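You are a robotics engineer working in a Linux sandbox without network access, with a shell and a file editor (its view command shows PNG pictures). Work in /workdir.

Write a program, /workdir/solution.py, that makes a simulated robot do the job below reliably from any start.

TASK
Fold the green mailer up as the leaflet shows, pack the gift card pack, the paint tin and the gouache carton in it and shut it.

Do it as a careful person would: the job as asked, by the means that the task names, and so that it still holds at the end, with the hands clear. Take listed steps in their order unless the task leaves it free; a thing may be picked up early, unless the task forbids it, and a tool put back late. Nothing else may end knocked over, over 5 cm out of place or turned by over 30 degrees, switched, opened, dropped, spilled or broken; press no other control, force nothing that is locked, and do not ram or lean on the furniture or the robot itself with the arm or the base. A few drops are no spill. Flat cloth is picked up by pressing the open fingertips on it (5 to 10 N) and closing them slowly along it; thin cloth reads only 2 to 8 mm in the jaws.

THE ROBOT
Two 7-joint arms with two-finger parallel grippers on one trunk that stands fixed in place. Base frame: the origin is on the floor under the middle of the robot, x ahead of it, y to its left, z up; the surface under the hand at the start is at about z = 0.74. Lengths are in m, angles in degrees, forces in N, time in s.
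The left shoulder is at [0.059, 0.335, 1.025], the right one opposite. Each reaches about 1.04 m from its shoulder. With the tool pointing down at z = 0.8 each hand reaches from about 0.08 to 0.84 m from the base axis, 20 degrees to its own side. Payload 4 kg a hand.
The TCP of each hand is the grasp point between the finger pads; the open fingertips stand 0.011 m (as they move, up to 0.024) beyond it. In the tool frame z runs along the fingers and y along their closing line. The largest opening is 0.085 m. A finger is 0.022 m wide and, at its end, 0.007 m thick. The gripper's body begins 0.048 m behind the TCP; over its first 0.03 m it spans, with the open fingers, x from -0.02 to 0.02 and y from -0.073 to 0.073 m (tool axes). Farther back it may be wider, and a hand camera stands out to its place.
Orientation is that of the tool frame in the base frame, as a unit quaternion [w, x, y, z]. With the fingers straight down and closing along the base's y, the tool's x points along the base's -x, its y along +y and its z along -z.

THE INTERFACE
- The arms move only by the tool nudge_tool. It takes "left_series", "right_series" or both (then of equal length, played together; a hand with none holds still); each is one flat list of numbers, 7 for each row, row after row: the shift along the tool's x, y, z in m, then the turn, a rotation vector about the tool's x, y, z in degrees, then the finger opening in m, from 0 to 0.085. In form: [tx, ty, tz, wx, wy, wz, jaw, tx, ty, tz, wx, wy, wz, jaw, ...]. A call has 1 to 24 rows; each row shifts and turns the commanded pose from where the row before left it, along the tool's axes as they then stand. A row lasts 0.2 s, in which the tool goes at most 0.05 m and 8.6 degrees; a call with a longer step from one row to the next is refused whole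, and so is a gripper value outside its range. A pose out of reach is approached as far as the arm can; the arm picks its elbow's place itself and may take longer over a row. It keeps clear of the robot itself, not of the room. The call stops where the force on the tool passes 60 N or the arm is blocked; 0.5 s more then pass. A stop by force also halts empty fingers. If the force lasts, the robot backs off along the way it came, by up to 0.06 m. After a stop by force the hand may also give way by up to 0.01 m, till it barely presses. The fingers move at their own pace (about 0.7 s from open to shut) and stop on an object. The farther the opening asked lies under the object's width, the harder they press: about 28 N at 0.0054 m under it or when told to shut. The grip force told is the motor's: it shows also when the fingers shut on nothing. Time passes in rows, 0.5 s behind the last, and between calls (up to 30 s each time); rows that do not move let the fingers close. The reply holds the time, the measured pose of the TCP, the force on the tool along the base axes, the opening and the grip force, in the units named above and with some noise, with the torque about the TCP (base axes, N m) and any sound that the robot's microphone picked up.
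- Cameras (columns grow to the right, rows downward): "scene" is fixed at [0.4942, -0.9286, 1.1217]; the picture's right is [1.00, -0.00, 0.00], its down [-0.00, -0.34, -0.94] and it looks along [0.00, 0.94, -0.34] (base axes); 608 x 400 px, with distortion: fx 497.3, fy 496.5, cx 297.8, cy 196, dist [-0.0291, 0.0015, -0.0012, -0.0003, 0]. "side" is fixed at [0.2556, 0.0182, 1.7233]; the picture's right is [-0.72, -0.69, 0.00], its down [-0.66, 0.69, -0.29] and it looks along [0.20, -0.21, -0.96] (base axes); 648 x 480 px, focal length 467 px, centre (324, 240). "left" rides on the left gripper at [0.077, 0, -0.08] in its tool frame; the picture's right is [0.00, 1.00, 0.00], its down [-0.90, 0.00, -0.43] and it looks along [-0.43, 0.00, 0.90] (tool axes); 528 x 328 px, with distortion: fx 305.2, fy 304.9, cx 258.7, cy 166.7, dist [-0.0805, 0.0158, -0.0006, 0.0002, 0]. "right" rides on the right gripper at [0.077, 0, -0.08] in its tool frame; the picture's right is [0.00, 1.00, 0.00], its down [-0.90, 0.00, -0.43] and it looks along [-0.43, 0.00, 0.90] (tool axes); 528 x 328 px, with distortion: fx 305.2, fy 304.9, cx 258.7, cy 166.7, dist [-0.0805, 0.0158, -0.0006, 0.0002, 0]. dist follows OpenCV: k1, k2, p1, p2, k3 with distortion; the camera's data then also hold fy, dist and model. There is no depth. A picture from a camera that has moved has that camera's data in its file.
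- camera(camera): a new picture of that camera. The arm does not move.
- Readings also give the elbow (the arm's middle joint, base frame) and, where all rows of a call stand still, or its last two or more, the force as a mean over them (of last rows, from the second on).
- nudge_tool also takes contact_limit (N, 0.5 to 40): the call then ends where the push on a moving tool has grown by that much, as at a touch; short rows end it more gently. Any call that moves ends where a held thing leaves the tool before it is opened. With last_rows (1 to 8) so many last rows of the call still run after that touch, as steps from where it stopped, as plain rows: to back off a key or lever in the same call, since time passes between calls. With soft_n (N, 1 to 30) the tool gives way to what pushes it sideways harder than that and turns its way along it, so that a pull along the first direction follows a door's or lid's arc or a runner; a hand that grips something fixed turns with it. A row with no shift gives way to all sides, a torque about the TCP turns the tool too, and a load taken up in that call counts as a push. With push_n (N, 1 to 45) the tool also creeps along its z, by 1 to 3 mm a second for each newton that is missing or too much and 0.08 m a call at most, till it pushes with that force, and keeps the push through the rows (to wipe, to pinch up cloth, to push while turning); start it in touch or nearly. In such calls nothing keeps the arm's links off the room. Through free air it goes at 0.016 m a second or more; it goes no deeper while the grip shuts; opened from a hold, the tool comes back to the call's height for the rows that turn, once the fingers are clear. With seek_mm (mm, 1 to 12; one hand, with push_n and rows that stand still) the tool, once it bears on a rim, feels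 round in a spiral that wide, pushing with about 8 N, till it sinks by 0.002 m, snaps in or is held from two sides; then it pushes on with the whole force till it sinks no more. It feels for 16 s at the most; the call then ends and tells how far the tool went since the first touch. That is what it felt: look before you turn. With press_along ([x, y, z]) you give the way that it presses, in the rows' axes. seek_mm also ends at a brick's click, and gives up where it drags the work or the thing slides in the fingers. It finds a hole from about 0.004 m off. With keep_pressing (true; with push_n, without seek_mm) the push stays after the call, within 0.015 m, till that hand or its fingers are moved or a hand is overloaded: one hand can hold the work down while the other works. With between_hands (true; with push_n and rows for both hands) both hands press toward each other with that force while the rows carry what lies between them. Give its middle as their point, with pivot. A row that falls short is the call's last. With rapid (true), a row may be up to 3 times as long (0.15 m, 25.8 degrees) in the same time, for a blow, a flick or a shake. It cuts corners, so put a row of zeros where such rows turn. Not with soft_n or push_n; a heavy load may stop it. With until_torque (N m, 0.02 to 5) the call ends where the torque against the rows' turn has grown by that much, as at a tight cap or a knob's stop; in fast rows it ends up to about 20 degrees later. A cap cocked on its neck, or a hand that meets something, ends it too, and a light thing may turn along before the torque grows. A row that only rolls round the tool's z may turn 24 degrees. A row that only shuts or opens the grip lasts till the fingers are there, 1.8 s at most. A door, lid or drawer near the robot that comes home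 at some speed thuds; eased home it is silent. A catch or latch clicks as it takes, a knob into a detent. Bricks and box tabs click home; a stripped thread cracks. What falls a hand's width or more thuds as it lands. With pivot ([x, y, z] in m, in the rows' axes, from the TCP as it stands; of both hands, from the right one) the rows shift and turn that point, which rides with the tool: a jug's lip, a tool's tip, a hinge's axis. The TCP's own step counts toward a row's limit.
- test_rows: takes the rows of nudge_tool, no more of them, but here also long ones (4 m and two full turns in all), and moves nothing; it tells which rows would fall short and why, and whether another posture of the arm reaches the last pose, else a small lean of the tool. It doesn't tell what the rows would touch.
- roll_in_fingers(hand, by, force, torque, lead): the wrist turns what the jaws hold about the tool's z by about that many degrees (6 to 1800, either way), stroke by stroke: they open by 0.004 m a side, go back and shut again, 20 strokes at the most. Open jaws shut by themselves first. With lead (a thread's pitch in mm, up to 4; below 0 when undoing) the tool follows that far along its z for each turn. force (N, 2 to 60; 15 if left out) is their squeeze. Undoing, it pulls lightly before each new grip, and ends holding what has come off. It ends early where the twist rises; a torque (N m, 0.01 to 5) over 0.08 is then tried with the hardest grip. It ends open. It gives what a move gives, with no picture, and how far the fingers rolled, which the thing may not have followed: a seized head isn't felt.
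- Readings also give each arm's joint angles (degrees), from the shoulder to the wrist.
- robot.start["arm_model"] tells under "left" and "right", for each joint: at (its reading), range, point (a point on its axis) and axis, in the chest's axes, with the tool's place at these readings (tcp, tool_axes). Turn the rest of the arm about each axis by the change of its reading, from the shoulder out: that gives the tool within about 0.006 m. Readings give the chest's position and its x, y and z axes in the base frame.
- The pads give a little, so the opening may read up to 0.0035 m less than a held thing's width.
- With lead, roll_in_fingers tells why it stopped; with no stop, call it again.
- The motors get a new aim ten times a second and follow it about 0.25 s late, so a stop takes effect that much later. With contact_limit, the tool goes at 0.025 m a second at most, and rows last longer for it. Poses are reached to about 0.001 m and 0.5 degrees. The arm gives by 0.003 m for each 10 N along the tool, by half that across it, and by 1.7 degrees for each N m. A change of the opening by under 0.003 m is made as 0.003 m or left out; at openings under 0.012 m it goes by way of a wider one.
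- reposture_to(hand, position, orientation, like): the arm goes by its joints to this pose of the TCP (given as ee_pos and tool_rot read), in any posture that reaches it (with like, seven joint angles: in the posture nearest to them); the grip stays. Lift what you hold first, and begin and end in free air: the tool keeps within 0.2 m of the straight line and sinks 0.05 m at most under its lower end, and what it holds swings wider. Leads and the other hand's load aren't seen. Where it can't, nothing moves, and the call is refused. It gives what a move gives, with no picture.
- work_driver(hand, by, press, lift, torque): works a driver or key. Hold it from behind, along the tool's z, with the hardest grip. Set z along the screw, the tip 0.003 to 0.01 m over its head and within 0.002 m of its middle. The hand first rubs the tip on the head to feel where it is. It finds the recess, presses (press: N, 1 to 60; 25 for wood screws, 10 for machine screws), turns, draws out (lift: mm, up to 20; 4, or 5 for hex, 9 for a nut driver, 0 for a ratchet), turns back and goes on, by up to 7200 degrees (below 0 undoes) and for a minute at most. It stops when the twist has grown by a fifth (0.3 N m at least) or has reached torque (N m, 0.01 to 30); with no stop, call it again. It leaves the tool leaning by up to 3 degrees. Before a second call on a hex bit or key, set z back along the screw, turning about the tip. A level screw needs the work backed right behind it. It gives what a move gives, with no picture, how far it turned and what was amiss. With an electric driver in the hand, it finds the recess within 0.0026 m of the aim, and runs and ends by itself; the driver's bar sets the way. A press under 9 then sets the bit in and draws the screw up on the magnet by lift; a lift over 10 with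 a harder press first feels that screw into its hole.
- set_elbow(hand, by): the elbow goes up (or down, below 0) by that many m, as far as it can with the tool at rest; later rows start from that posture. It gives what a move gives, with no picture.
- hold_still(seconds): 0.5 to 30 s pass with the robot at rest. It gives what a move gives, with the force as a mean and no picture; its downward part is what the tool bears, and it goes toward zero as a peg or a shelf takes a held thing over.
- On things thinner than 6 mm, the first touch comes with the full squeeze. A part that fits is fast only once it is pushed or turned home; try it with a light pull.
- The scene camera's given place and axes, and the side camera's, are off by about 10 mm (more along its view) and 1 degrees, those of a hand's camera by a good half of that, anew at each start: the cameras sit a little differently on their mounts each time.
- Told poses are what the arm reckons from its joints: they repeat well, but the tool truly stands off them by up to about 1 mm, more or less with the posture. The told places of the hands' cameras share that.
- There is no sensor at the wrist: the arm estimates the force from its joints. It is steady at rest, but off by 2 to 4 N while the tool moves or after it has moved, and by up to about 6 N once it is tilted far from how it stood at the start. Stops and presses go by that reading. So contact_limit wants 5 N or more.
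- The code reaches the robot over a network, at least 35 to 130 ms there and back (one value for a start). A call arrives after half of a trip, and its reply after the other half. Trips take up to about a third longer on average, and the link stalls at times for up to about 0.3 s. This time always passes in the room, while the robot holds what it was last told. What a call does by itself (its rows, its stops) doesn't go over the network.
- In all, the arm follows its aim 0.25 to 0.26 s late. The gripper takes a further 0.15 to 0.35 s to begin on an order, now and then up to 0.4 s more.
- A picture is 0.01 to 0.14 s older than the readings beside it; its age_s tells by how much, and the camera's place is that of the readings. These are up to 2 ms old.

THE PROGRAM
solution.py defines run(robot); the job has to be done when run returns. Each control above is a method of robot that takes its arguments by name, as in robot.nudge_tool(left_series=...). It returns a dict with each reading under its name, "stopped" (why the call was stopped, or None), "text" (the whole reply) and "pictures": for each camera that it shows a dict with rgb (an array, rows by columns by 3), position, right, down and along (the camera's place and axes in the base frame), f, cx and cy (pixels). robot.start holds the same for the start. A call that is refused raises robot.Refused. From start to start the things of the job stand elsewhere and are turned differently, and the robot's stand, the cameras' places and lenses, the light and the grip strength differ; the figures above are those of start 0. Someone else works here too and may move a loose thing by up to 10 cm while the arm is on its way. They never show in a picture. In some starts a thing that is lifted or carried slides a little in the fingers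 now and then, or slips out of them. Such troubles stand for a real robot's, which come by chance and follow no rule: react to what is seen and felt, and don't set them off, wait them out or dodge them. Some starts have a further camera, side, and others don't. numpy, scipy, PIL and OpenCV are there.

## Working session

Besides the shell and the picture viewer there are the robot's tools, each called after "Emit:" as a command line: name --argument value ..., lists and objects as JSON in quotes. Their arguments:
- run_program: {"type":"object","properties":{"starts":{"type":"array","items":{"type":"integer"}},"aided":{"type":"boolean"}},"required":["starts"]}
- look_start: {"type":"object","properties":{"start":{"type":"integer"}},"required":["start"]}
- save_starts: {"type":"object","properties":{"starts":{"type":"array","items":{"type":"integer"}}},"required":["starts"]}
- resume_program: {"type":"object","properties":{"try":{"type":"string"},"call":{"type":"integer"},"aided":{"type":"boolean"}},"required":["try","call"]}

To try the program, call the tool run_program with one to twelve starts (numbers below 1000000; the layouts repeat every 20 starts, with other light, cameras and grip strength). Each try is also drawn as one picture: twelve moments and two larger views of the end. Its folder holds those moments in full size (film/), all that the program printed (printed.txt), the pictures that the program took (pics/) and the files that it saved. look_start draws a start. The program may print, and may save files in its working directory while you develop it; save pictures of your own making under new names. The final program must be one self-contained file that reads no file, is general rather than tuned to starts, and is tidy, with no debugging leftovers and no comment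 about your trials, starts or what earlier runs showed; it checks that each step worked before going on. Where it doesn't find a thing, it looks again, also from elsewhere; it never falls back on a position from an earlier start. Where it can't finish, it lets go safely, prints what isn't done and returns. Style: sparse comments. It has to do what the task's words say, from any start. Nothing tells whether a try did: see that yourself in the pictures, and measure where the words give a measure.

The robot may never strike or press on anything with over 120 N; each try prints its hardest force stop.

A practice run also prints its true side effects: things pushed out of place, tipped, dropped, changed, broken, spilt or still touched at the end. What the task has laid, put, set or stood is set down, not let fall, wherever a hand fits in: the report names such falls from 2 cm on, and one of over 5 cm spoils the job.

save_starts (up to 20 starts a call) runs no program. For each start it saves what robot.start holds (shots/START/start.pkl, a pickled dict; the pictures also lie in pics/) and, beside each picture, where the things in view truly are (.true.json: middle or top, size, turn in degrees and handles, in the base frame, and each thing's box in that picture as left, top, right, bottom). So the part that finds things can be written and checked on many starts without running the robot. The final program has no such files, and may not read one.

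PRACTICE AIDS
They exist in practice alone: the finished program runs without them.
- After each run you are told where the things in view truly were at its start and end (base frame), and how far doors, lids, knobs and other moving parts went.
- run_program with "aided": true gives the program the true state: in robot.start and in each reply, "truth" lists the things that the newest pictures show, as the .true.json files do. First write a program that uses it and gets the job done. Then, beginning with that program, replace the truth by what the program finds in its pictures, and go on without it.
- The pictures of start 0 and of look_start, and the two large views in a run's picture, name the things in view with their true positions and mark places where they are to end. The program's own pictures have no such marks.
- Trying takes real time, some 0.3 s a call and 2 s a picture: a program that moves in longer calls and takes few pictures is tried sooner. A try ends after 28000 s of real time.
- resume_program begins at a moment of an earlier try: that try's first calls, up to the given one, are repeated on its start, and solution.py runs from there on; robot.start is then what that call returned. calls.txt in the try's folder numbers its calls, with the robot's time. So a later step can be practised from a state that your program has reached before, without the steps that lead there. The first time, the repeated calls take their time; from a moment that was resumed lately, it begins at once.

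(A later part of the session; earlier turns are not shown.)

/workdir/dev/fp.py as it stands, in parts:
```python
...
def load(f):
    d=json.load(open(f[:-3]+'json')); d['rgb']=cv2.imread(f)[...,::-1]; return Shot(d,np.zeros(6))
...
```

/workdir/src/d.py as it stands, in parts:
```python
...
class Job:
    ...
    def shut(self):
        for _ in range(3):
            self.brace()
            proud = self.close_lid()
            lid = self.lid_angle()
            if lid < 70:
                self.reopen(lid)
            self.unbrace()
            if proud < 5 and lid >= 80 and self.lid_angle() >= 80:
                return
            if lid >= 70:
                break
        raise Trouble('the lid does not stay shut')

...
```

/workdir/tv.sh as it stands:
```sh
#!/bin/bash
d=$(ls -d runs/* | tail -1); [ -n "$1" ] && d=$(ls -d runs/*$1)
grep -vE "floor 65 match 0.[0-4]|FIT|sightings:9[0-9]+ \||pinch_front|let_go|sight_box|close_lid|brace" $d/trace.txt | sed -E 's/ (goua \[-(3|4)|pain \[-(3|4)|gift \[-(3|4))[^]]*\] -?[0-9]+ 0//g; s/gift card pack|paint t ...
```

```bash
cd /workdir && ./tv.sh | head -130; cat > dev/jt.py <<'E'
import pickle,numpy as np,glob,sys
L=pickle.load(open(sorted(glob.glob('runs/*'+(sys.argv[1] if sys.argv[1:] else '')))[-1]+'/log.pkl','rb'))
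for k in sorted(L):
    s=L[k]['start']
    if s['left_ee_pos'][2]>1.04 or s['left_elbow'][1]>0.4: print(k,np.round(s['left_ee_pos'],2),np.round(s['left_elbow'],2),np.round(s['left_joint angles']).astype(int))
E
python3 dev/jt.py
```

```text
[1] bring_home:955 | r [151 -45 175] w=85.0 | box -1,0,0 llw=97 l=-29 rlw=98 tf=49
 ITEM sightings:982  floor 4 match 0.92 at [0.439 0.162] -78 truth-fit [0.1 -2.1 8. ] 0 tilt 0
[6] approach:1014 | l [-372 19 109] w=78.3
 ITEM approach:1015  floor 4 match 0.91 at [0.439 0.162] -80 truth-fit [0.1 -2.1 8. ] 2 tilt 0
[8] approach:1014 | l [-373 19 39] w=78.3
 ITEM approach:1015  floor 4 match 0.92 at [0.438 0.162] -78 truth-fit [0.4 -0.6 8. ] 0 tilt 0
[10] grasp:999 | l [-373 19 9] w=72.5
[11] grasp:1004 | l [-373 19 9] w=54.5
[12] pack:1111 | l [-101 -22 85] w=54.5 gift [-101 -23 88] -89 0
[13] pack:1111 | l [-101 -23 87] w=64.4 gift [-132 -22 8] -88 180
DROP  -100 gift [-132 -22 8] -88 180
[14] pack:1111 | l [-101 -23 84] w=50.5 gift [-132 -22 8] -88 180
[15] look_in:1089 | l [-101 -23 84] w=50.5 gift [-132 -22 8] -88 180
[16] look_in:1091 | l [19 -30 105] w=61.2 gift [-132 -22 8] -88 180
 ITEM look_in:1092  floor 2.7 match 0.13 at [0.387 -0.12 ] -160 truth-fit [-24.1 -35.4 5.3] -18 tilt 180
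[18] pack:1116 | l [-191 -55 105] w=61.2 gift [-132 -22 8] -88 180
 ITEM sightings:982  floor 4 match 0.10 at [0.332 0.13 ] -166 truth-fit [-13.2 217.7 4. ] -12 tilt 180
 ITEM sightings:982  floor 4 match 0.08 at [0.342 0.133] -140 truth-fit [92.3 198. 4. ] -38 tilt 180
 ITEM sightings:982  floor 4 match 0.05 at [0.505 0.198] -160 truth-fit [194.9 222.8 4. ] -18 tilt 180
 ITEM sightings:982  floor 4 match 0.11 at [0.332 0.13 ] -166 truth-fit [-13.2 217.7 4. ] -12 tilt 180
 ITEM sightings:982  floor 4 match 0.18 at [0.598 -0.171] -200 truth-fit [219.7 -19. 4. ] 22 tilt 180
 ITEM sightings:982  floor 4 match 0.09 at [0.332 0.128] -166 truth-fit [-13.6 216.2 4. ] -12 tilt 180
 ITEM sightings:982  floor 4 match 0.09 at [0.332 0.133] -166 truth-fit [-12.5 220.6 4. ] -12 tilt 180
 ITEM sightings:982  floor 4 match 0.05 at [0.505 0.2 ] -162 truth-fit [187.5 230.9 4. ] -16 tilt 180
 ITEM sightings:982  floor 4 match 0.11 at [0.332 0.13 ] -166 truth-fit [-13.2 217.7 4. ] -12 tilt 180
 ITEM sightings:982  floor 4 match 0.18 at [0.596 -0.132] -198 truth-fit [205.5 10. 4. ] 20 tilt 180
 ITEM sightings:982  floor 4 match 0.17 at [0.325 0.172] -70 truth-fit [259.9 -16.9 4. ] 72 tilt 180
 ITEM sightings:982  floor 4 match 0.72 at [0.398 -0.076] -178 truth-fit [0.6 2.5 4. ] 0 tilt 180
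[60] pick:1037 | l [-260 0 299] w=85.0 gift [-132 -22 8] -88 180
[68] carry:689 | r [129 -86 37] w=2.9 | box 68,-32,-0 l=-29 rlw=98
[71] shift_box:951 | r [150 -45 174] w=84.7 | box 2,-0,0 llw=97 l=-29 rlw=98 tf=49
[72] approach:1014 | l [-201 9 110] w=78.3 gift [-197 8 8] -88 180
 ITEM approach:1015  floor 4 match 0.67 at [0.397 -0.077] -180 truth-fit [-1. 1. 4.] 2 tilt 180
[74] approach:1014 | l [-200 7 40] w=78.3 gift [-197 8 8] -88 180
 ITEM approach:1015  floor 4 match 0.38 at [0.396 -0.076] -180 truth-fit [-2.5 2.5 4. ] 2 tilt 180
[76] grasp:999 | l [-199 8 9] w=72.5 gift [-197 8 8] -88 180
[77] grasp:1004 | l [-200 8 9] w=54.5 gift [-200 8 8] -89 180
[78] bring_over:1062 | l [-198 8 44] w=54.5 gift [-199 8 43] -89 180
[79] bring_over:1062 | l [-191 -44 50] w=54.5 gift [-191 -44 49] -89 180
[80] bring_over:1072 | l [-396 30 51] w=54.5 gift [-396 30 49] -89 180
[81] bring_home:955 | r [150 -45 174] w=84.7 | box 2,-0,0 llw=97 l=-29 rlw=98 tf=49
[89] carry:689 | r [-3 -25 37] w=2.9 | box -63,29,-0 l=-29 rlw=98
[92] shift_box:951 | r [151 -45 175] w=85.0 | box 2,-0,0 l=-29 rlw=98 tf=49
[94] bring_over:1062 | l [-331 0 50] w=54.5 gift [-331 0 49] -89 180
[95] bring_over:1062 | l [-191 -45 50] w=54.5 gift [-192 -45 48] -89 180
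[97] bring_over:1065 | l [19 2 84] w=54.5 gift [19 2 83] -89 180
[99] set_down:1079 | l [19 2 25] w=54.5 gift [18 3 23] -89 180
[100] set_down:1080 | l [20 3 12] e=[0 1 8] w=54.5 gift [19 3 11] -89 180
[101] set_down:1081 | l [19 3 14] w=61.2 gift [19 3 11] -89 180
[102] look_in:1089 | l [19 2 81] w=61.2 gift [19 3 11] -89 180
[103] look_in:1091 | l [19 -31 105] w=61.2 gift [19 3 11] -89 180
 ITEM look_in:1092  floor 2.7 match 0.75 at [0.428 -0.23 ] -176 truth-fit [4.9 -1.8 8.3] -3 tilt 180
 ITEM look_in:1092  floor 65 match 0.50 at [0.386 -0.208] -86 truth-fit [23.5 35.4 -54. ] 87 tilt 180
[105] pack:1116 | l [-191 -56 105] w=61.2 gift [19 3 11] -89 180
 ITEM sightings:982  floor 4 match 0.83 at [0.354 0.139] -74 truth-fit [-1.9 -3.1 8. ] 1 tilt 0
[109] approach:1014 | l [-350 -67 110] w=74.5 gift [19 3 11] -89 180
 ITEM approach:1015  floor 4 match 0.83 at [0.351 0.139] -74 truth-fit [-1.1 -0.2 8. ] 1 tilt 0
[111] approach:1014 | l [-349 -70 40] w=74.5 gift [19 3 11] -89 180
 ITEM approach:1015  floor 4 match 0.82 at [0.351 0.137] -74 truth-fit [-2.5 0.2 8. ] 1 tilt 0
[113] grasp:999 | l [-349 -71 10] w=68.4 gift [19 3 11] -89 180
[114] grasp:1004 | l [-349 -70 11] w=49.9 gift [19 3 11] -89 180
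[115] pack:1111 | l [-71 -17 86] w=49.9 gift [19 3 11] -89 180
[116] pack:1111 | l [-71 -17 88] w=60.3 gift [19 3 11] -89 180 pain [-33 -17 19] -90 160
DROP  -70 gift [19 3 11] -89 180 pain [-33 -17 19] -90 160
[117] pack:1111 | l [-71 -17 85] w=46.4 gift [19 3 11] -89 180 pain [-33 -17 19] -90 160
[118] look_in:1089 | l [-71 -17 85] w=46.4 gift [19 3 11] -89 180 pain [-33 -17 19] -90 160
[119] look_in:1091 | l [28 -30 106] w=57.1 gift [19 3 11] -89 180 pain [-33 -17 19] -90 160
 ITEM look_in:1092  floor 18.7 match 0.59 at [0.404 -0.182] -178 truth-fit [0.8 -5.5 0.3] -2 tilt 160
[121] reseat:1102 | l [-28 -16 87] w=62.3 gift [19 3 11] -89 180 pain [-33 -17 19] -90 160
[122] grasp:999 | l [-28 -17 25] w=62.3 gift [19 3 11] -89 180 pain [-33 -17 19] -90 160
[123] grasp:1004 | l [-28 -17 24] w=46.4 gift [19 3 11] -89 180 pain [-33 -17 19] -90 160
[124] grasp:1004 | l [-28 -17 57] w=12.8 gift [19 3 11] -89 180 pain [-33 -17 19] -90 160
[125] grasp:1008 | l [-28 -17 63] w=62.3 gift [19 3 11] -89 180 pain [-33 -17 19] -90 160
[126] look_in:1089 | l [-28 -17 82] w=62.3 gift [19 3 11] -89 180 pain [-33 -17 19] -90 160
[127] look_in:1091 | l [28 -31 106] w=57.1 gift [19 3 11] -89 180 pain [-33 -17 19] -90 160
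 ITEM look_in:1092  floor 18.7 match 0.60 at [0.404 -0.182] -178 truth-fit [0.8 -5.5 0.3] -2 tilt 160
[129] reseat:1102 | l [-28 -17 86] w=62.3 gift [19 3 11] -89 180 pain [-33 -17 19] -90 160
[130] grasp:999 | l [-28 -16 24] w=62.1 gift [19 3 11] -89 180 pain [-33 -17 19] -90 160
[131] grasp:1004 | l [-28 -16 23] w=46.1 gift [19 3 11] -89 180 pain [-33 -17 19] -90 160
[132] grasp:1004 | l [-28 -16 58] w=13.3 gift [19 3 11] -89 180 pain [-33 -17 19] -90 160
[133] grasp:1008 | l [-28 -16 63] w=61.5 gift [19 3 11] -89 180 pain [-33 -17 19] -90 160
[134] look_in:1089 | l [-28 -16 81] w=61.5 gift [19 3 11] -89 180 pain [-33 -17 19] -90 160
[135] look_in:1091 | l [28 -30 106] w=57.7 gift [19 3 11] -89 180 pain [-33 -17 19] -90 160
 ITEM look_in:1092  floor 18.7 match 0.65 at [0.404 -0.182] -178 truth-fit [0.8 -5.5 0.3] -2 tilt 160
[137] pack:1116 | l [-190 -55 107] w=57.7 gift [19 3 11] -89 180 pain [-33 -17 19] -90 160
 ITEM sightings:982  floor 4 match 0.80 at [0.518 0.18 ] -74 truth-fit [-1.6 -0.1 9. ] 0 tilt 0
[141] approach:1014 | l [-390 98 112] w=50.5 gift [19 3 11] -89 180 pain [-33 -17 19] -90 160
 ITEM approach:1015  floor 4 match 0.88 at [0.518 0.181] -74 truth-fit [-0.1 -0.5 9. ] 0 tilt 0
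[143] approach:1014 | l [-392 98 41] w=50.5 gift [19 3 11] -89 180 pain [-33 -17 19] -90 160
 ITEM approach:1015  floor 4 match 0.88 at [0.518 0.181] -74 truth-fit [-0.1 -0.5 9. ] 0 tilt 0
[145] grasp:999 | l [-392 97 12] w=44.4 gift [19 3 11] -89 180 pain [-33 -17 19] -90 160
[146] grasp:1004 | l [-392 97 12] w=25.5 gift [19 3 11] -89 180 pain [-33 -17 19] -90 160
[147] pack:1111 | l [-95 -26 87] w=25.5 gift [19 3 11] -89 180 pain [-33 -17 19] -90 160 goua [-96 -28 89] -90 0
[148] pack:1111 | l [-95 -27 89] w=36.0 gift [19 3 11] -89 180 pain [-33 -17 19] -90 160 goua [-106 -31 9] -90 180
DROP  -95 gift [19 3 11] -89 180 pain [-33 -17 19] -90 160 goua [-106 -31 9] -90 180
[149] pack:1111 | l [-95 -27 88] w=22.0 gift [19 3 11] -89 180 pain [-33 -17 19] -90 160 goua [-106 -31 9] -90 180
[150] look_in:1089 | l [-95 -27 88] w=22.0 gift [19 3 11] -89 180 pain [-33 -17 19] -90 160 goua [-106 -31 9] -90 180
[151] look_in:1091 | l [-32 -31 108] w=33.1 gift [19 3 11] -89 180 pain [-33 -17 19] -90 160 goua [-106 -31 9] -90 180
 ITEM look_in:1092  floor 2.7 match 0.68 at [0.387 -0.104] -178 truth-fit [-1.5 -0.4 6.3] -2 tilt 180
[153] pack:1116 | l [-191 -56 108] w=33.1 gift [19 3 11] -89 180 pain [-33 -17 19] -90 160 goua [-106 -31 9] -90 180
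 ITEM sightings:982  floor 4 match 0.00 at [0.45 0.15] -90 truth-fit [254. -61. 5.] -90 tilt 180
 ITEM sightings:982  floor 4 match 0.70 at [0.391 -0.102] -182 truth-fit [1.9 1.6 5. ] 2 tilt 180
 ITEM sightings:982  floor 65 match 0.79 at [0.383 -0.085] -182 truth-fit [-6.7 18.8 -56. ] 2 tilt 180
[160] approach:1014 | l [-125 -38 173] w=50.5 gift [19 3 11] -89 180 pain [-33 -17 19] -90 160 goua [-106 -31 9] -90 180
 ITEM approach:1015  floor 4 match 0.82 at [0.389 -0.103] -182 truth-fit [-0. 1. 5.] 2 tilt 180
 ITEM approach:1015  floor 65 match 0.70 at [0.359 -0.098] -180 truth-fit [-30. 5.5 -56. ] 0 tilt 180
[162] pick:1042 | l [-126 -38 224] w=50.5 gift [19 3 11] -89 180 pain [-33 -17 19] -90 160 goua [-106 -31 9] -90 180
[163] pick:1037 | l [-261 0 299] w=85.0 gift [19 3 11] -89 180 pain [-33 -17 19] -90 160 goua [-106 -31 9] -90 180
[171] carry:689 | r [127 -86 37] w=2.9 | box 66,-31,-0 l=-29 rlw=98
[174] shift_box:951 | r [150 -45 175] w=85.0 | box 2,-0,0 llw=97 l=-29 rlw=98 tf=49
[175] approach:1014 | l [-172 -2 112] w=50.5 gift [19 4 11] -89 180 pain [-33 -16 19] -89 161 goua [-171 -1 9] -90 180
 ITEM approach:1015  floor 4 match 0.92 at [0.389 -0.104] -180 truth-fit [-0. -0.5 5. ] 0 tilt 180
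[177] approach:1014 | l [-171 -2 42] w=50.5 gift [19 4 11] -89 180 pain [-33 -16 19] -89 161 goua [-171 -1 9] -90 180
 ITEM approach:1015  floor 4 match 0.92 at [0.388 -0.103] -180 truth-fit [-1.5 1. 5. ] 0 tilt 180
[179] grasp:999 | l [-171 -2 11] w=44.4 gift [19 4 11] -89 180 pain [-33 -16 19] -89 161 goua [-171 -1 9] -90 180
[180] grasp:1004 | l [-171 -2 12] w=25.5 gift [19 4 11] -89 180 pain [-33 -16 19] -89 161 goua [-171 -1 10] -90 180
[181] bring_over:1062 | l [-171 -1 48] w=25.5 gift [19 4 11] -89 180 pain [-33 -16 19] -89 161 goua [-171 0 46] -90 180
[182] bring_over:1062 | l [-191 -46 54] w=25.5 gift [19 4 11] -89 180 pain [-33 -16 19] -89 161 goua [-191 -44 52] -90 180
[183] bring_over:1072 | l [-396 29 53] w=25.5 gift [19 4 11] -89 180 pain [-33 -16 19] -89 161 goua [-396 30 51] -90 180
[184] bring_home:955 | r [150 -45 175] w=85.0 | box 2,-0,0 llw=97 l=-29 rlw=98 tf=49
[192] carry:689 | r [-3 -25 38] w=2.9 | box -64,30,-0 l=-29 rlw=98
[195] shift_box:951 | r [151 -45 175] w=85.0 | box 1,1,0 l=-29 rlw=98 tf=49
[197] bring_over:1062 | l [-331 -1 53] w=25.5 gift [18 4 11] -89 180 pain [-34 -15 19] -89 161 goua [-331 0 51] -90 180
[198] bring_over:1062 | l [-191 -45 52] w=25.5 gift [18 4 11] -89 180 pain [-34 -15 19] -89 161 goua [-191 -44 51] -90 180
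[200] bring_over:1065 | l [-32 2 88] w=25.5 gift [18 4 11] -89 180 pain [-34 -15 19] -89 161 goua [-33 4 86] -90 180
[202] set_down:1079 | l [-33 2 40] e=[-1 1 11] w=27.3 gift [19 4 11] -89 180 pain [-33 -15 19] -89 161 goua [-33 4 41] -90 168
[203] set_down:1080 | l [-32 1 39] e=[0 -1 31] w=27.3 gift [19 4 11] -89 180 pain [-33 -15 19] -89 161 goua [-32 3 40] -90 168
[204] set_down:1081 | l [-32 1 40] w=33.1 gift [19 4 11] -89 180 pain [-33 -15 19] -89 161 goua [-34 3 38] -90 161
[205] look_in:1089 | l [-33 1 76] w=33.1 gift [19 4 11] -89 180 pain [-33 -15 19] -89 161 goua [-34 3 38] -90 161
[206] look_in:1091 | l [-33 -30 108] w=33.1 gift [19 4 11] -89 180 pain [-33 -15 19] -89 161 goua [-34 3 38] -90 161
394.2 [ 0.45 -0.04  1.05] [0.23 0.31 1.41] [ 10  25 -33  83  -7  59 -36]
398.0 [0.45 0.15 1.05] [0.22 0.36 1.41] [ -8  24 -48  84  18  80  49]
420.5 [ 0.36 -0.02  1.05] [0.3  0.29 1.36] [ 12  37 -70  78  34  88 102]
423.6 [0.45 0.15 1.05] [0.22 0.36 1.41] [ -9  24 -50  84  18  80  48]
425.1 [0.45 0.15 1.05] [0.22 0.36 1.41] [ -9  24 -50  84  18  80  48]
428.2 [0.42 0.   1.05] [0.32 0.3  1.35] [  9  40 -68  72  36  90 109]
431.6 [0.42 0.   1.05] [0.24 0.26 1.4 ] [ 24  28 -32  73  15  83 126]
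433.6 [0.42 0.2  1.05] [0.15 0.35 1.44] [ -5  13 -31  93   7  76 153]
435.0 [0.42 0.2  1.05] [0.15 0.35 1.44] [ -5  13 -31  93   7  76 153]
443.3 [0.45 0.3  1.05] [0.14 0.32 1.44] [ 12  12  10  93  -2  76 -92]
444.8 [0.45 0.3  1.05] [0.14 0.32 1.44] [ 12  12  10  93  -2  76 -92]
450.1 [ 0.42 -0.1   1.05] [0.27 0.18 1.35] [ 37  39 -30  54  18  91  29]
451.6 [ 0.42 -0.1   1.05] [0.27 0.18 1.35] [ 37  39 -30  54  18  91  29]
453.9 [0.45 0.15 1.05] [0.2  0.33 1.42] [  3  20 -30  85  10  78  56]
455.4 [0.45 0.15 1.05] [0.2  0.33 1.42] [  3  20 -30  85  10  78  56]
458.5 [ 0.42 -0.    1.05] [0.28 0.28 1.38] [ 15  33 -50  72  25  86 118]
459.9 [0.42 0.   1.05] [0.28 0.28 1.38] [ 15  33 -50  72  25  85 118]
461.9 [0.42 0.2  1.05] [0.17 0.38 1.43] [-22  18 -56  93  15  77 145]
464.5 [0.42 0.2  1.05] [0.16 0.37 1.43] [-16  16 -46  93  12  76 148]
472.6 [0.45 0.3  1.05] [0.15 0.33 1.44] [  5  12   1  92   0  76 -94]
474.1 [0.45 0.3  1.05] [0.15 0.33 1.44] [  5  12   1  92   0  76 -94]
479.6 [ 0.42 -0.1   1.05] [0.29 0.18 1.35] [ 34  41 -38  54  24  92  26]
481.2 [ 0.42 -0.1   1.05] [0.29 0.18 1.35] [ 34  41 -38  54  24  92  26]
483.3 [0.45 0.15 1.05] [0.21 0.35 1.42] [ -5  22 -43  84  15  79  51]
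486.5 [0.45 0.15 1.05] [0.21 0.35 1.42] [ -4  22 -43  84  16  79  51]
489.6 [ 0.42 -0.    1.05] [0.31 0.29 1.36] [ 10  37 -63  72  33  89 112]
495.0 [0.42 0.05 1.05] [0.22 0.29 1.41] [ 17  23 -31  80  12  80 132]
496.0 [0.42 0.05 1.05] [0.22 0.29 1.41] [ 18  23 -31  80  12  80 132]
497.2 [0.42 0.05 1.05] [0.22 0.29 1.41] [ 18  23 -31  80  12  80 132]
498.7 [0.42 0.05 1.05] [0.22 0.29 1.41] [ 18  23 -31  80  12  80 132]
500.5 [0.42 0.05 1.05] [0.22 0.29 1.41] [ 18  23 -31  80  12  80 132]
502.0 [0.42 0.05 1.05] [0.22 0.29 1.41] [ 18  23 -31  80  12  80 132]
503.6 [0.42 0.05 1.05] [0.22 0.29 1.41] [ 18  23 -31  80  12  80 132]
505.1 [0.42 0.05 1.05] [0.22 0.29 1.41] [ 18  23 -31  80  12  80 132]
506.1 [0.42 0.05 1.05] [0.22 0.29 1.41] [ 18  23 -31  80  12  80 132]
507.8 [0.42 0.05 1.05] [0.22 0.29 1.41] [ 18  23 -31  80  12  80 132]
554.9 [ 0.36 -0.02  1.05] [0.21 0.25 1.41] [ 28  25 -32  78  13  81 120]
558.1 [0.45 0.15 1.05] [0.18 0.3  1.43] [ 16  18 -11  85   3  78  62]
602.5 [ 0.37 -0.02  1.05] [0.24 0.27 1.4 ] [ 21  28 -45  78  20  82 114]
605.6 [0.45 0.15 1.05] [0.19 0.32 1.42] [  8  19 -23  85   7  78  58]
625.7 [ 0.36 -0.02  1.05] [0.26 0.27 1.39] [ 18  30 -51  78  23  83 112]
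628.9 [0.45 0.15 1.05] [0.2  0.33 1.42] [  4  20 -29  85  10  78  56]
630.3 [0.45 0.15 1.05] [0.2  0.33 1.42] [  4  20 -29  85  10  78  56]
633.5 [0.42 0.   1.05] [0.28 0.28 1.38] [ 15  33 -49  72  24  86 118]
638.6 [0.42 0.05 1.05] [0.25 0.31 1.4 ] [  7  28 -50  79  22  83 123]
639.6 [0.42 0.05 1.05] [0.25 0.31 1.4 ] [  7  28 -50  79  22  83 123]
640.6 [0.42 0.05 1.05] [0.25 0.31 1.4 ] [  7  28 -50  79  22  83 123]
642.0 [0.42 0.05 1.05] [0.25 0.31 1.4 ] [  7  28 -50  79  22  83 123]
643.8 [0.42 0.05 1.05] [0.25 0.31 1.4 ] [  7  28 -50  79  22  83 123]
645.4 [0.42 0.05 1.05] [0.25 0.31 1.4 ] [  7  28 -50  79  22  83 123]
646.9 [0.42 0.05 1.05] [0.25 0.31 1.4 ] [  7  28 -50  79  22  83 123]
648.5 [0.42 0.05 1.05] [0.25 0.31 1.4 ] [  7  28 -50  79  22  83 123]
649.4 [0.42 0.05 1.05] [0.25 0.31 1.4 ] [  7  28 -50  79  22  83 123]
651.0 [0.42 0.05 1.05] [0.25 0.31 1.4 ] [  7  28 -50  79  22  83 123]
```

```bash
cd /workdir && sed -n '/^\[206\]/,$p' runs/073_start29/trace.txt | cut -c1-200
```

```text
[206] t=686.8 look_in:1091 | l [-33 -30 108] w=33.1 gift [19 4 11] -89 180 pain [-33 -15 19] -89 161 goua [-34 3 38] -90 161
 ITEM look_in:1092 gouache carton floor 2.7 match 0.51 at [0.434 -0.178] -188 truth-fit [11.2 -0.4 35.3] 8 tilt 161
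 ITEM look_in:1092 gouache carton floor 65 match 0.72 at [0.395 -0.175] -180 truth-fit [-28. 1. -27.] 0 tilt 161
[208] t=688.9 pack:1116 | l [-191 -55 109] w=33.1 gift [19 4 11] -89 180 pain [-33 -15 19] -89 161 goua [-34 3 38] -90 161
[209] t=689.8 bring_home:955 | r [151 -45 175] w=85.0 | box 2,1,0 llw=97 l=-29 rlw=98 tf=49
 FIT bring_home:957 share 0.82 shift [0.2 2.1] 0.0 truth-fit [1.8 -1.1] -0.0
[211] t=690.8 sight_box:939 | r [151 -45 175] w=85.0 | box 2,1,0 llw=97 l=-29 rlw=98 tf=49
 FIT sight:590 share 0.83 shift [0.3 2.2] 0.0 truth-fit [1.7 -1.2] -0.0
[214] t=698.2 brace:1145 | l [-85 -10 95] w=30.4 | box 2,-1,-0 llw=97 l=-29 rlw=98 tf=49
 FIT brace:1146 share 0.83 shift [0.1 -0.1] 0.0 truth-fit [1.6 -1.1] -0.1
[216] t=701.4 brace:1147 | l [-85 -10 48] w=9.6 | box -0,-1,-0 llw=97 l=-29 rlw=98
[217] t=705.9 brace:1149 | l [-93 -10 66] w=19.7 | box -0,-1,-0 llw=97 l=-29 rlw=97
[218] t=707.4 brace:1150 | l [-93 -10 58] e=[1 0 6] F=[0 0 10] w=21.2 | box -0,-1,-0 llw=97 l=-29 rlw=97
[219] t=708.9 close_lid:1176 | l e=[1 0 6] F=[0 0 10] w=21.2 | r [150 70 236] w=45.2 | box -0,-1,-0 llw=97 l=-29 rlw=97 tf=49
[220] t=710.8 close_lid:1177 | l e=[1 0 6] F=[0 0 10] w=21.2 | r [1 128 191] w=45.2 | box -0,-1,-0 llw=97 l=-29 rlw=97 tf=49
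[222] t=718.2 close_lid:1178 | l e=[1 0 6] F=[0 1 10] w=21.2 | r [1 -11 134] w=45.5 | box -0,-1,-0 llw=97 l=33 rlw=97 tf=92
[223] t=719.5 close_lid:1182 | l e=[1 0 6] F=[0 1 10] w=21.2 | r [1 -16 113] w=46.1 | box -0,-1,-0 llw=97 l=43 rlw=97 tf=106
[224] t=720.7 close_lid:1182 | l e=[1 0 6] F=[0 1 10] w=21.2 | r [1 -15 98] w=46.1 | box -0,-1,-0 llw=97 l=51 rlw=97 tf=116
[225] t=722.2 close_lid:1182 | l e=[1 0 6] F=[0 1 10] w=21.2 | r [1 -17 91] w=46.4 | box -0,-0,-0 llw=97 l=57 rlw=97 tf=116
[226] t=723.1 close_lid:1182 | l e=[1 0 6] F=[0 1 10] w=21.2 | r [1 -20 87] e=[1 3 1] w=46.4 | box -0,-0,-0 llw=97 l=59 rlw=97 tf=115
[227] t=723.9 close_lid:1182 | l e=[1 0 6] F=[0 1 10] w=21.2 | r [1 -24 82] F=[1 0 5] w=46.4 | box -0,-0,-0 llw=97 l=66 rlw=97 tf=110
[228] t=724.6 close_lid:1182 | l e=[1 0 6] F=[0 1 11] w=21.2 | r [1 -26 79] F=[0 -1 6] w=46.7 | box -0,-0,-0 llw=97 l=72 rlw=97 tf=106
[229] t=726.5 close_lid:1183 | l e=[1 0 6] F=[0 1 11] w=21.2 | r [2 -36 73] w=62.3 | box -0,-0,-0 llw=97 l=77 rlw=97 tf=100
[230] t=727.4 close_lid:1185 | l e=[1 0 6] F=[0 1 11] w=21.2 | r [1 -37 70] e=[1 3 3] F=[2 2 9] w=63.2 | box -0,-0,-0 llw=97 l=82 rlw=97 tf=97
[231] t=728.9 close_lid:1185 | l e=[1 0 6] F=[1 1 11] w=21.2 | r [1 -33 69] e=[1 6 6] F=[2 4 13] w=65.3 | box -0,-1,-0 llw=97 l=82 rlw=97 tf=97
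[232] t=729.8 close_lid:1185 | l e=[1 0 6] F=[1 1 11] w=21.2 | r [1 -30 67] e=[1 9 8] F=[2 8 16] w=66.7 | box -0,-1,-0 llw=97 l=82 rlw=97 tf=97
[233] t=732.8 close_lid:1186 | l e=[1 0 6] F=[0 1 11] w=21.2 | r [1 -30 67] e=[1 9 8] F=[2 8 16] w=66.7 | box -0,-1,-0 llw=97 l=82 rlw=97 tf=97
[234] t=734.7 close_lid:1188 | l e=[1 0 6] F=[0 1 11] w=21.2 | r [1 -39 112] w=61.5 | box -0,-1,-0 llw=97 l=82 rlw=97 tf=97
 PROUD 3.2
[235] t=736.6 lid_angle:1192 | l e=[1 0 6] F=[0 1 11] w=21.2 | r [151 -45 175] w=85.0 | box -0,-1,-0 llw=97 l=82 rlw=97 tf=97
 FIT sight:590 share 0.89 shift [-0.8 -0.6] 0.4 truth-fit [0.5 -0.6] -0.4
 ANGLE lid_angle:1194 115
[238] t=737.9 unbrace:1160 | l [-93 -9 82] w=19.7 | box 1,-1,-0 llw=97 l=82 rlw=97 tf=97
[239] t=738.9 unbrace:1161 | l [-148 -9 137] w=19.7 | box 1,-1,-0 llw=97 l=82 rlw=97 tf=97
[240] t=739.8 lid_angle:1192 | r [150 -45 175] w=85.0 | box 1,-1,-0 llw=97 l=82 rlw=97 tf=97
 FIT sight:590 share 0.90 shift [-0.2 -0.2] 0.0 truth-fit [0.8 -0.4] -0.4
 ANGLE lid_angle:1194 115
END | box 1,-0,-0 llw=97 l=82 rlw=97 tf=97 gift [19 3 11] -89 180 pain [-35 -16 11] -89 180 goua [-37 2 29] -90 180
```

View /workdir/runs/073_start29/film.png

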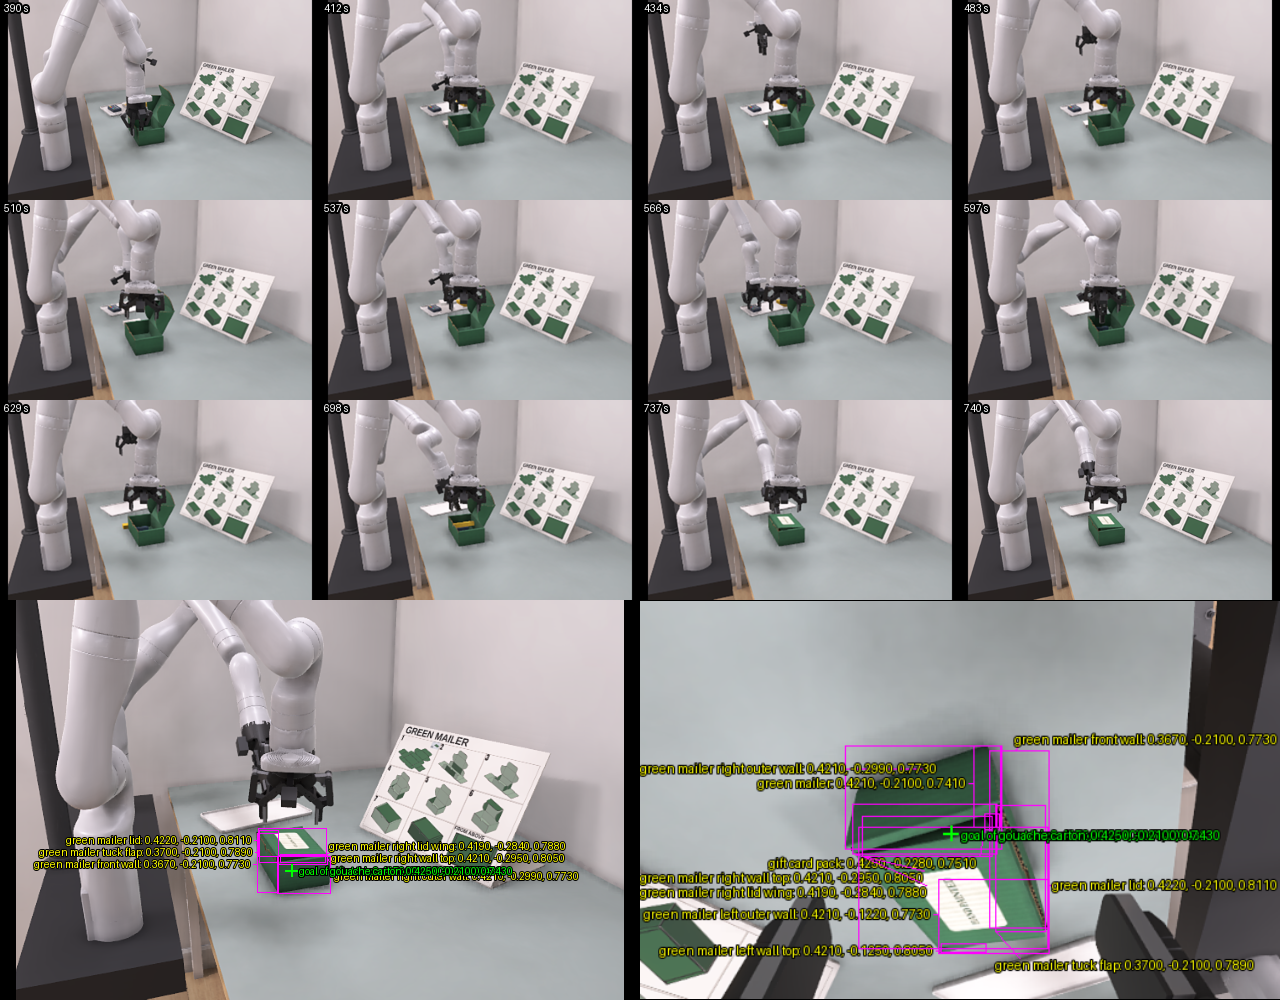

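```bash
cd /workdir && grep -H "PROUD" runs/*/trace.txt | awk -F'[/: ]+' '{printf "%s:%s ", $2, $NF}'; echo; grep -h "ANGLE lid_angle" runs/*/trace.txt | awk '{print $NF}' | sort | uniq -c
```

```text
058_start32:-0.9 058_start33:-1.6 058_start34:-1.1 058_start35:-1.2 059_start29:-1.6 060_start29:1.0 062_start29:1.3 062_start29:-1.9 063_start29:-1.2 066_start27:-1.0 066_start3:-1.4 066_start36:-1.3 066_start37:-1.4 066_start38:-0.3 066_start39:-1.1 066_start43:-1.2 066_start9:-1.0 073_start29:3.2 
      2 115
     20 120
      2 80
```

```bash
cd /workdir && tail -1 runs/060_start29/trace.txt | cut -c1-200; sed -i 's/if proud < 5 and lid >= 80/if proud < 2 and lid >= 80/' src/d.py && ./mk.py dbg && python3 dev/dry2.py 0 2>&1 | tail -8 | cut -c1-200
```

```text
END | box 7,16,1 llw=97 l=53 rlw=97 tf=42 gift [25 17 11] -90 0 pain [33 14 27] -90 0 goua [-31 10 12] -89 0
== layout 0 0.265
DRY 1 survey 574 g.move(**{h: [upright(x, y, z, az)] * 3 for h, (x, y, az) in {'right q7': 169.06}
DRY 65 lock_side 798 g.move(step=3, **{h: [astride(z, width + 3)] * 2}) {'hands 19-13': 0.011}
DRY 117 swing_panel 855 g.move(**{hand: [moved(drawn(fork(0, 70), 100), Z * 25), dra {'right q6': 110.408}
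238 calls 469 s
The mailer is folded, packed and shut.
```

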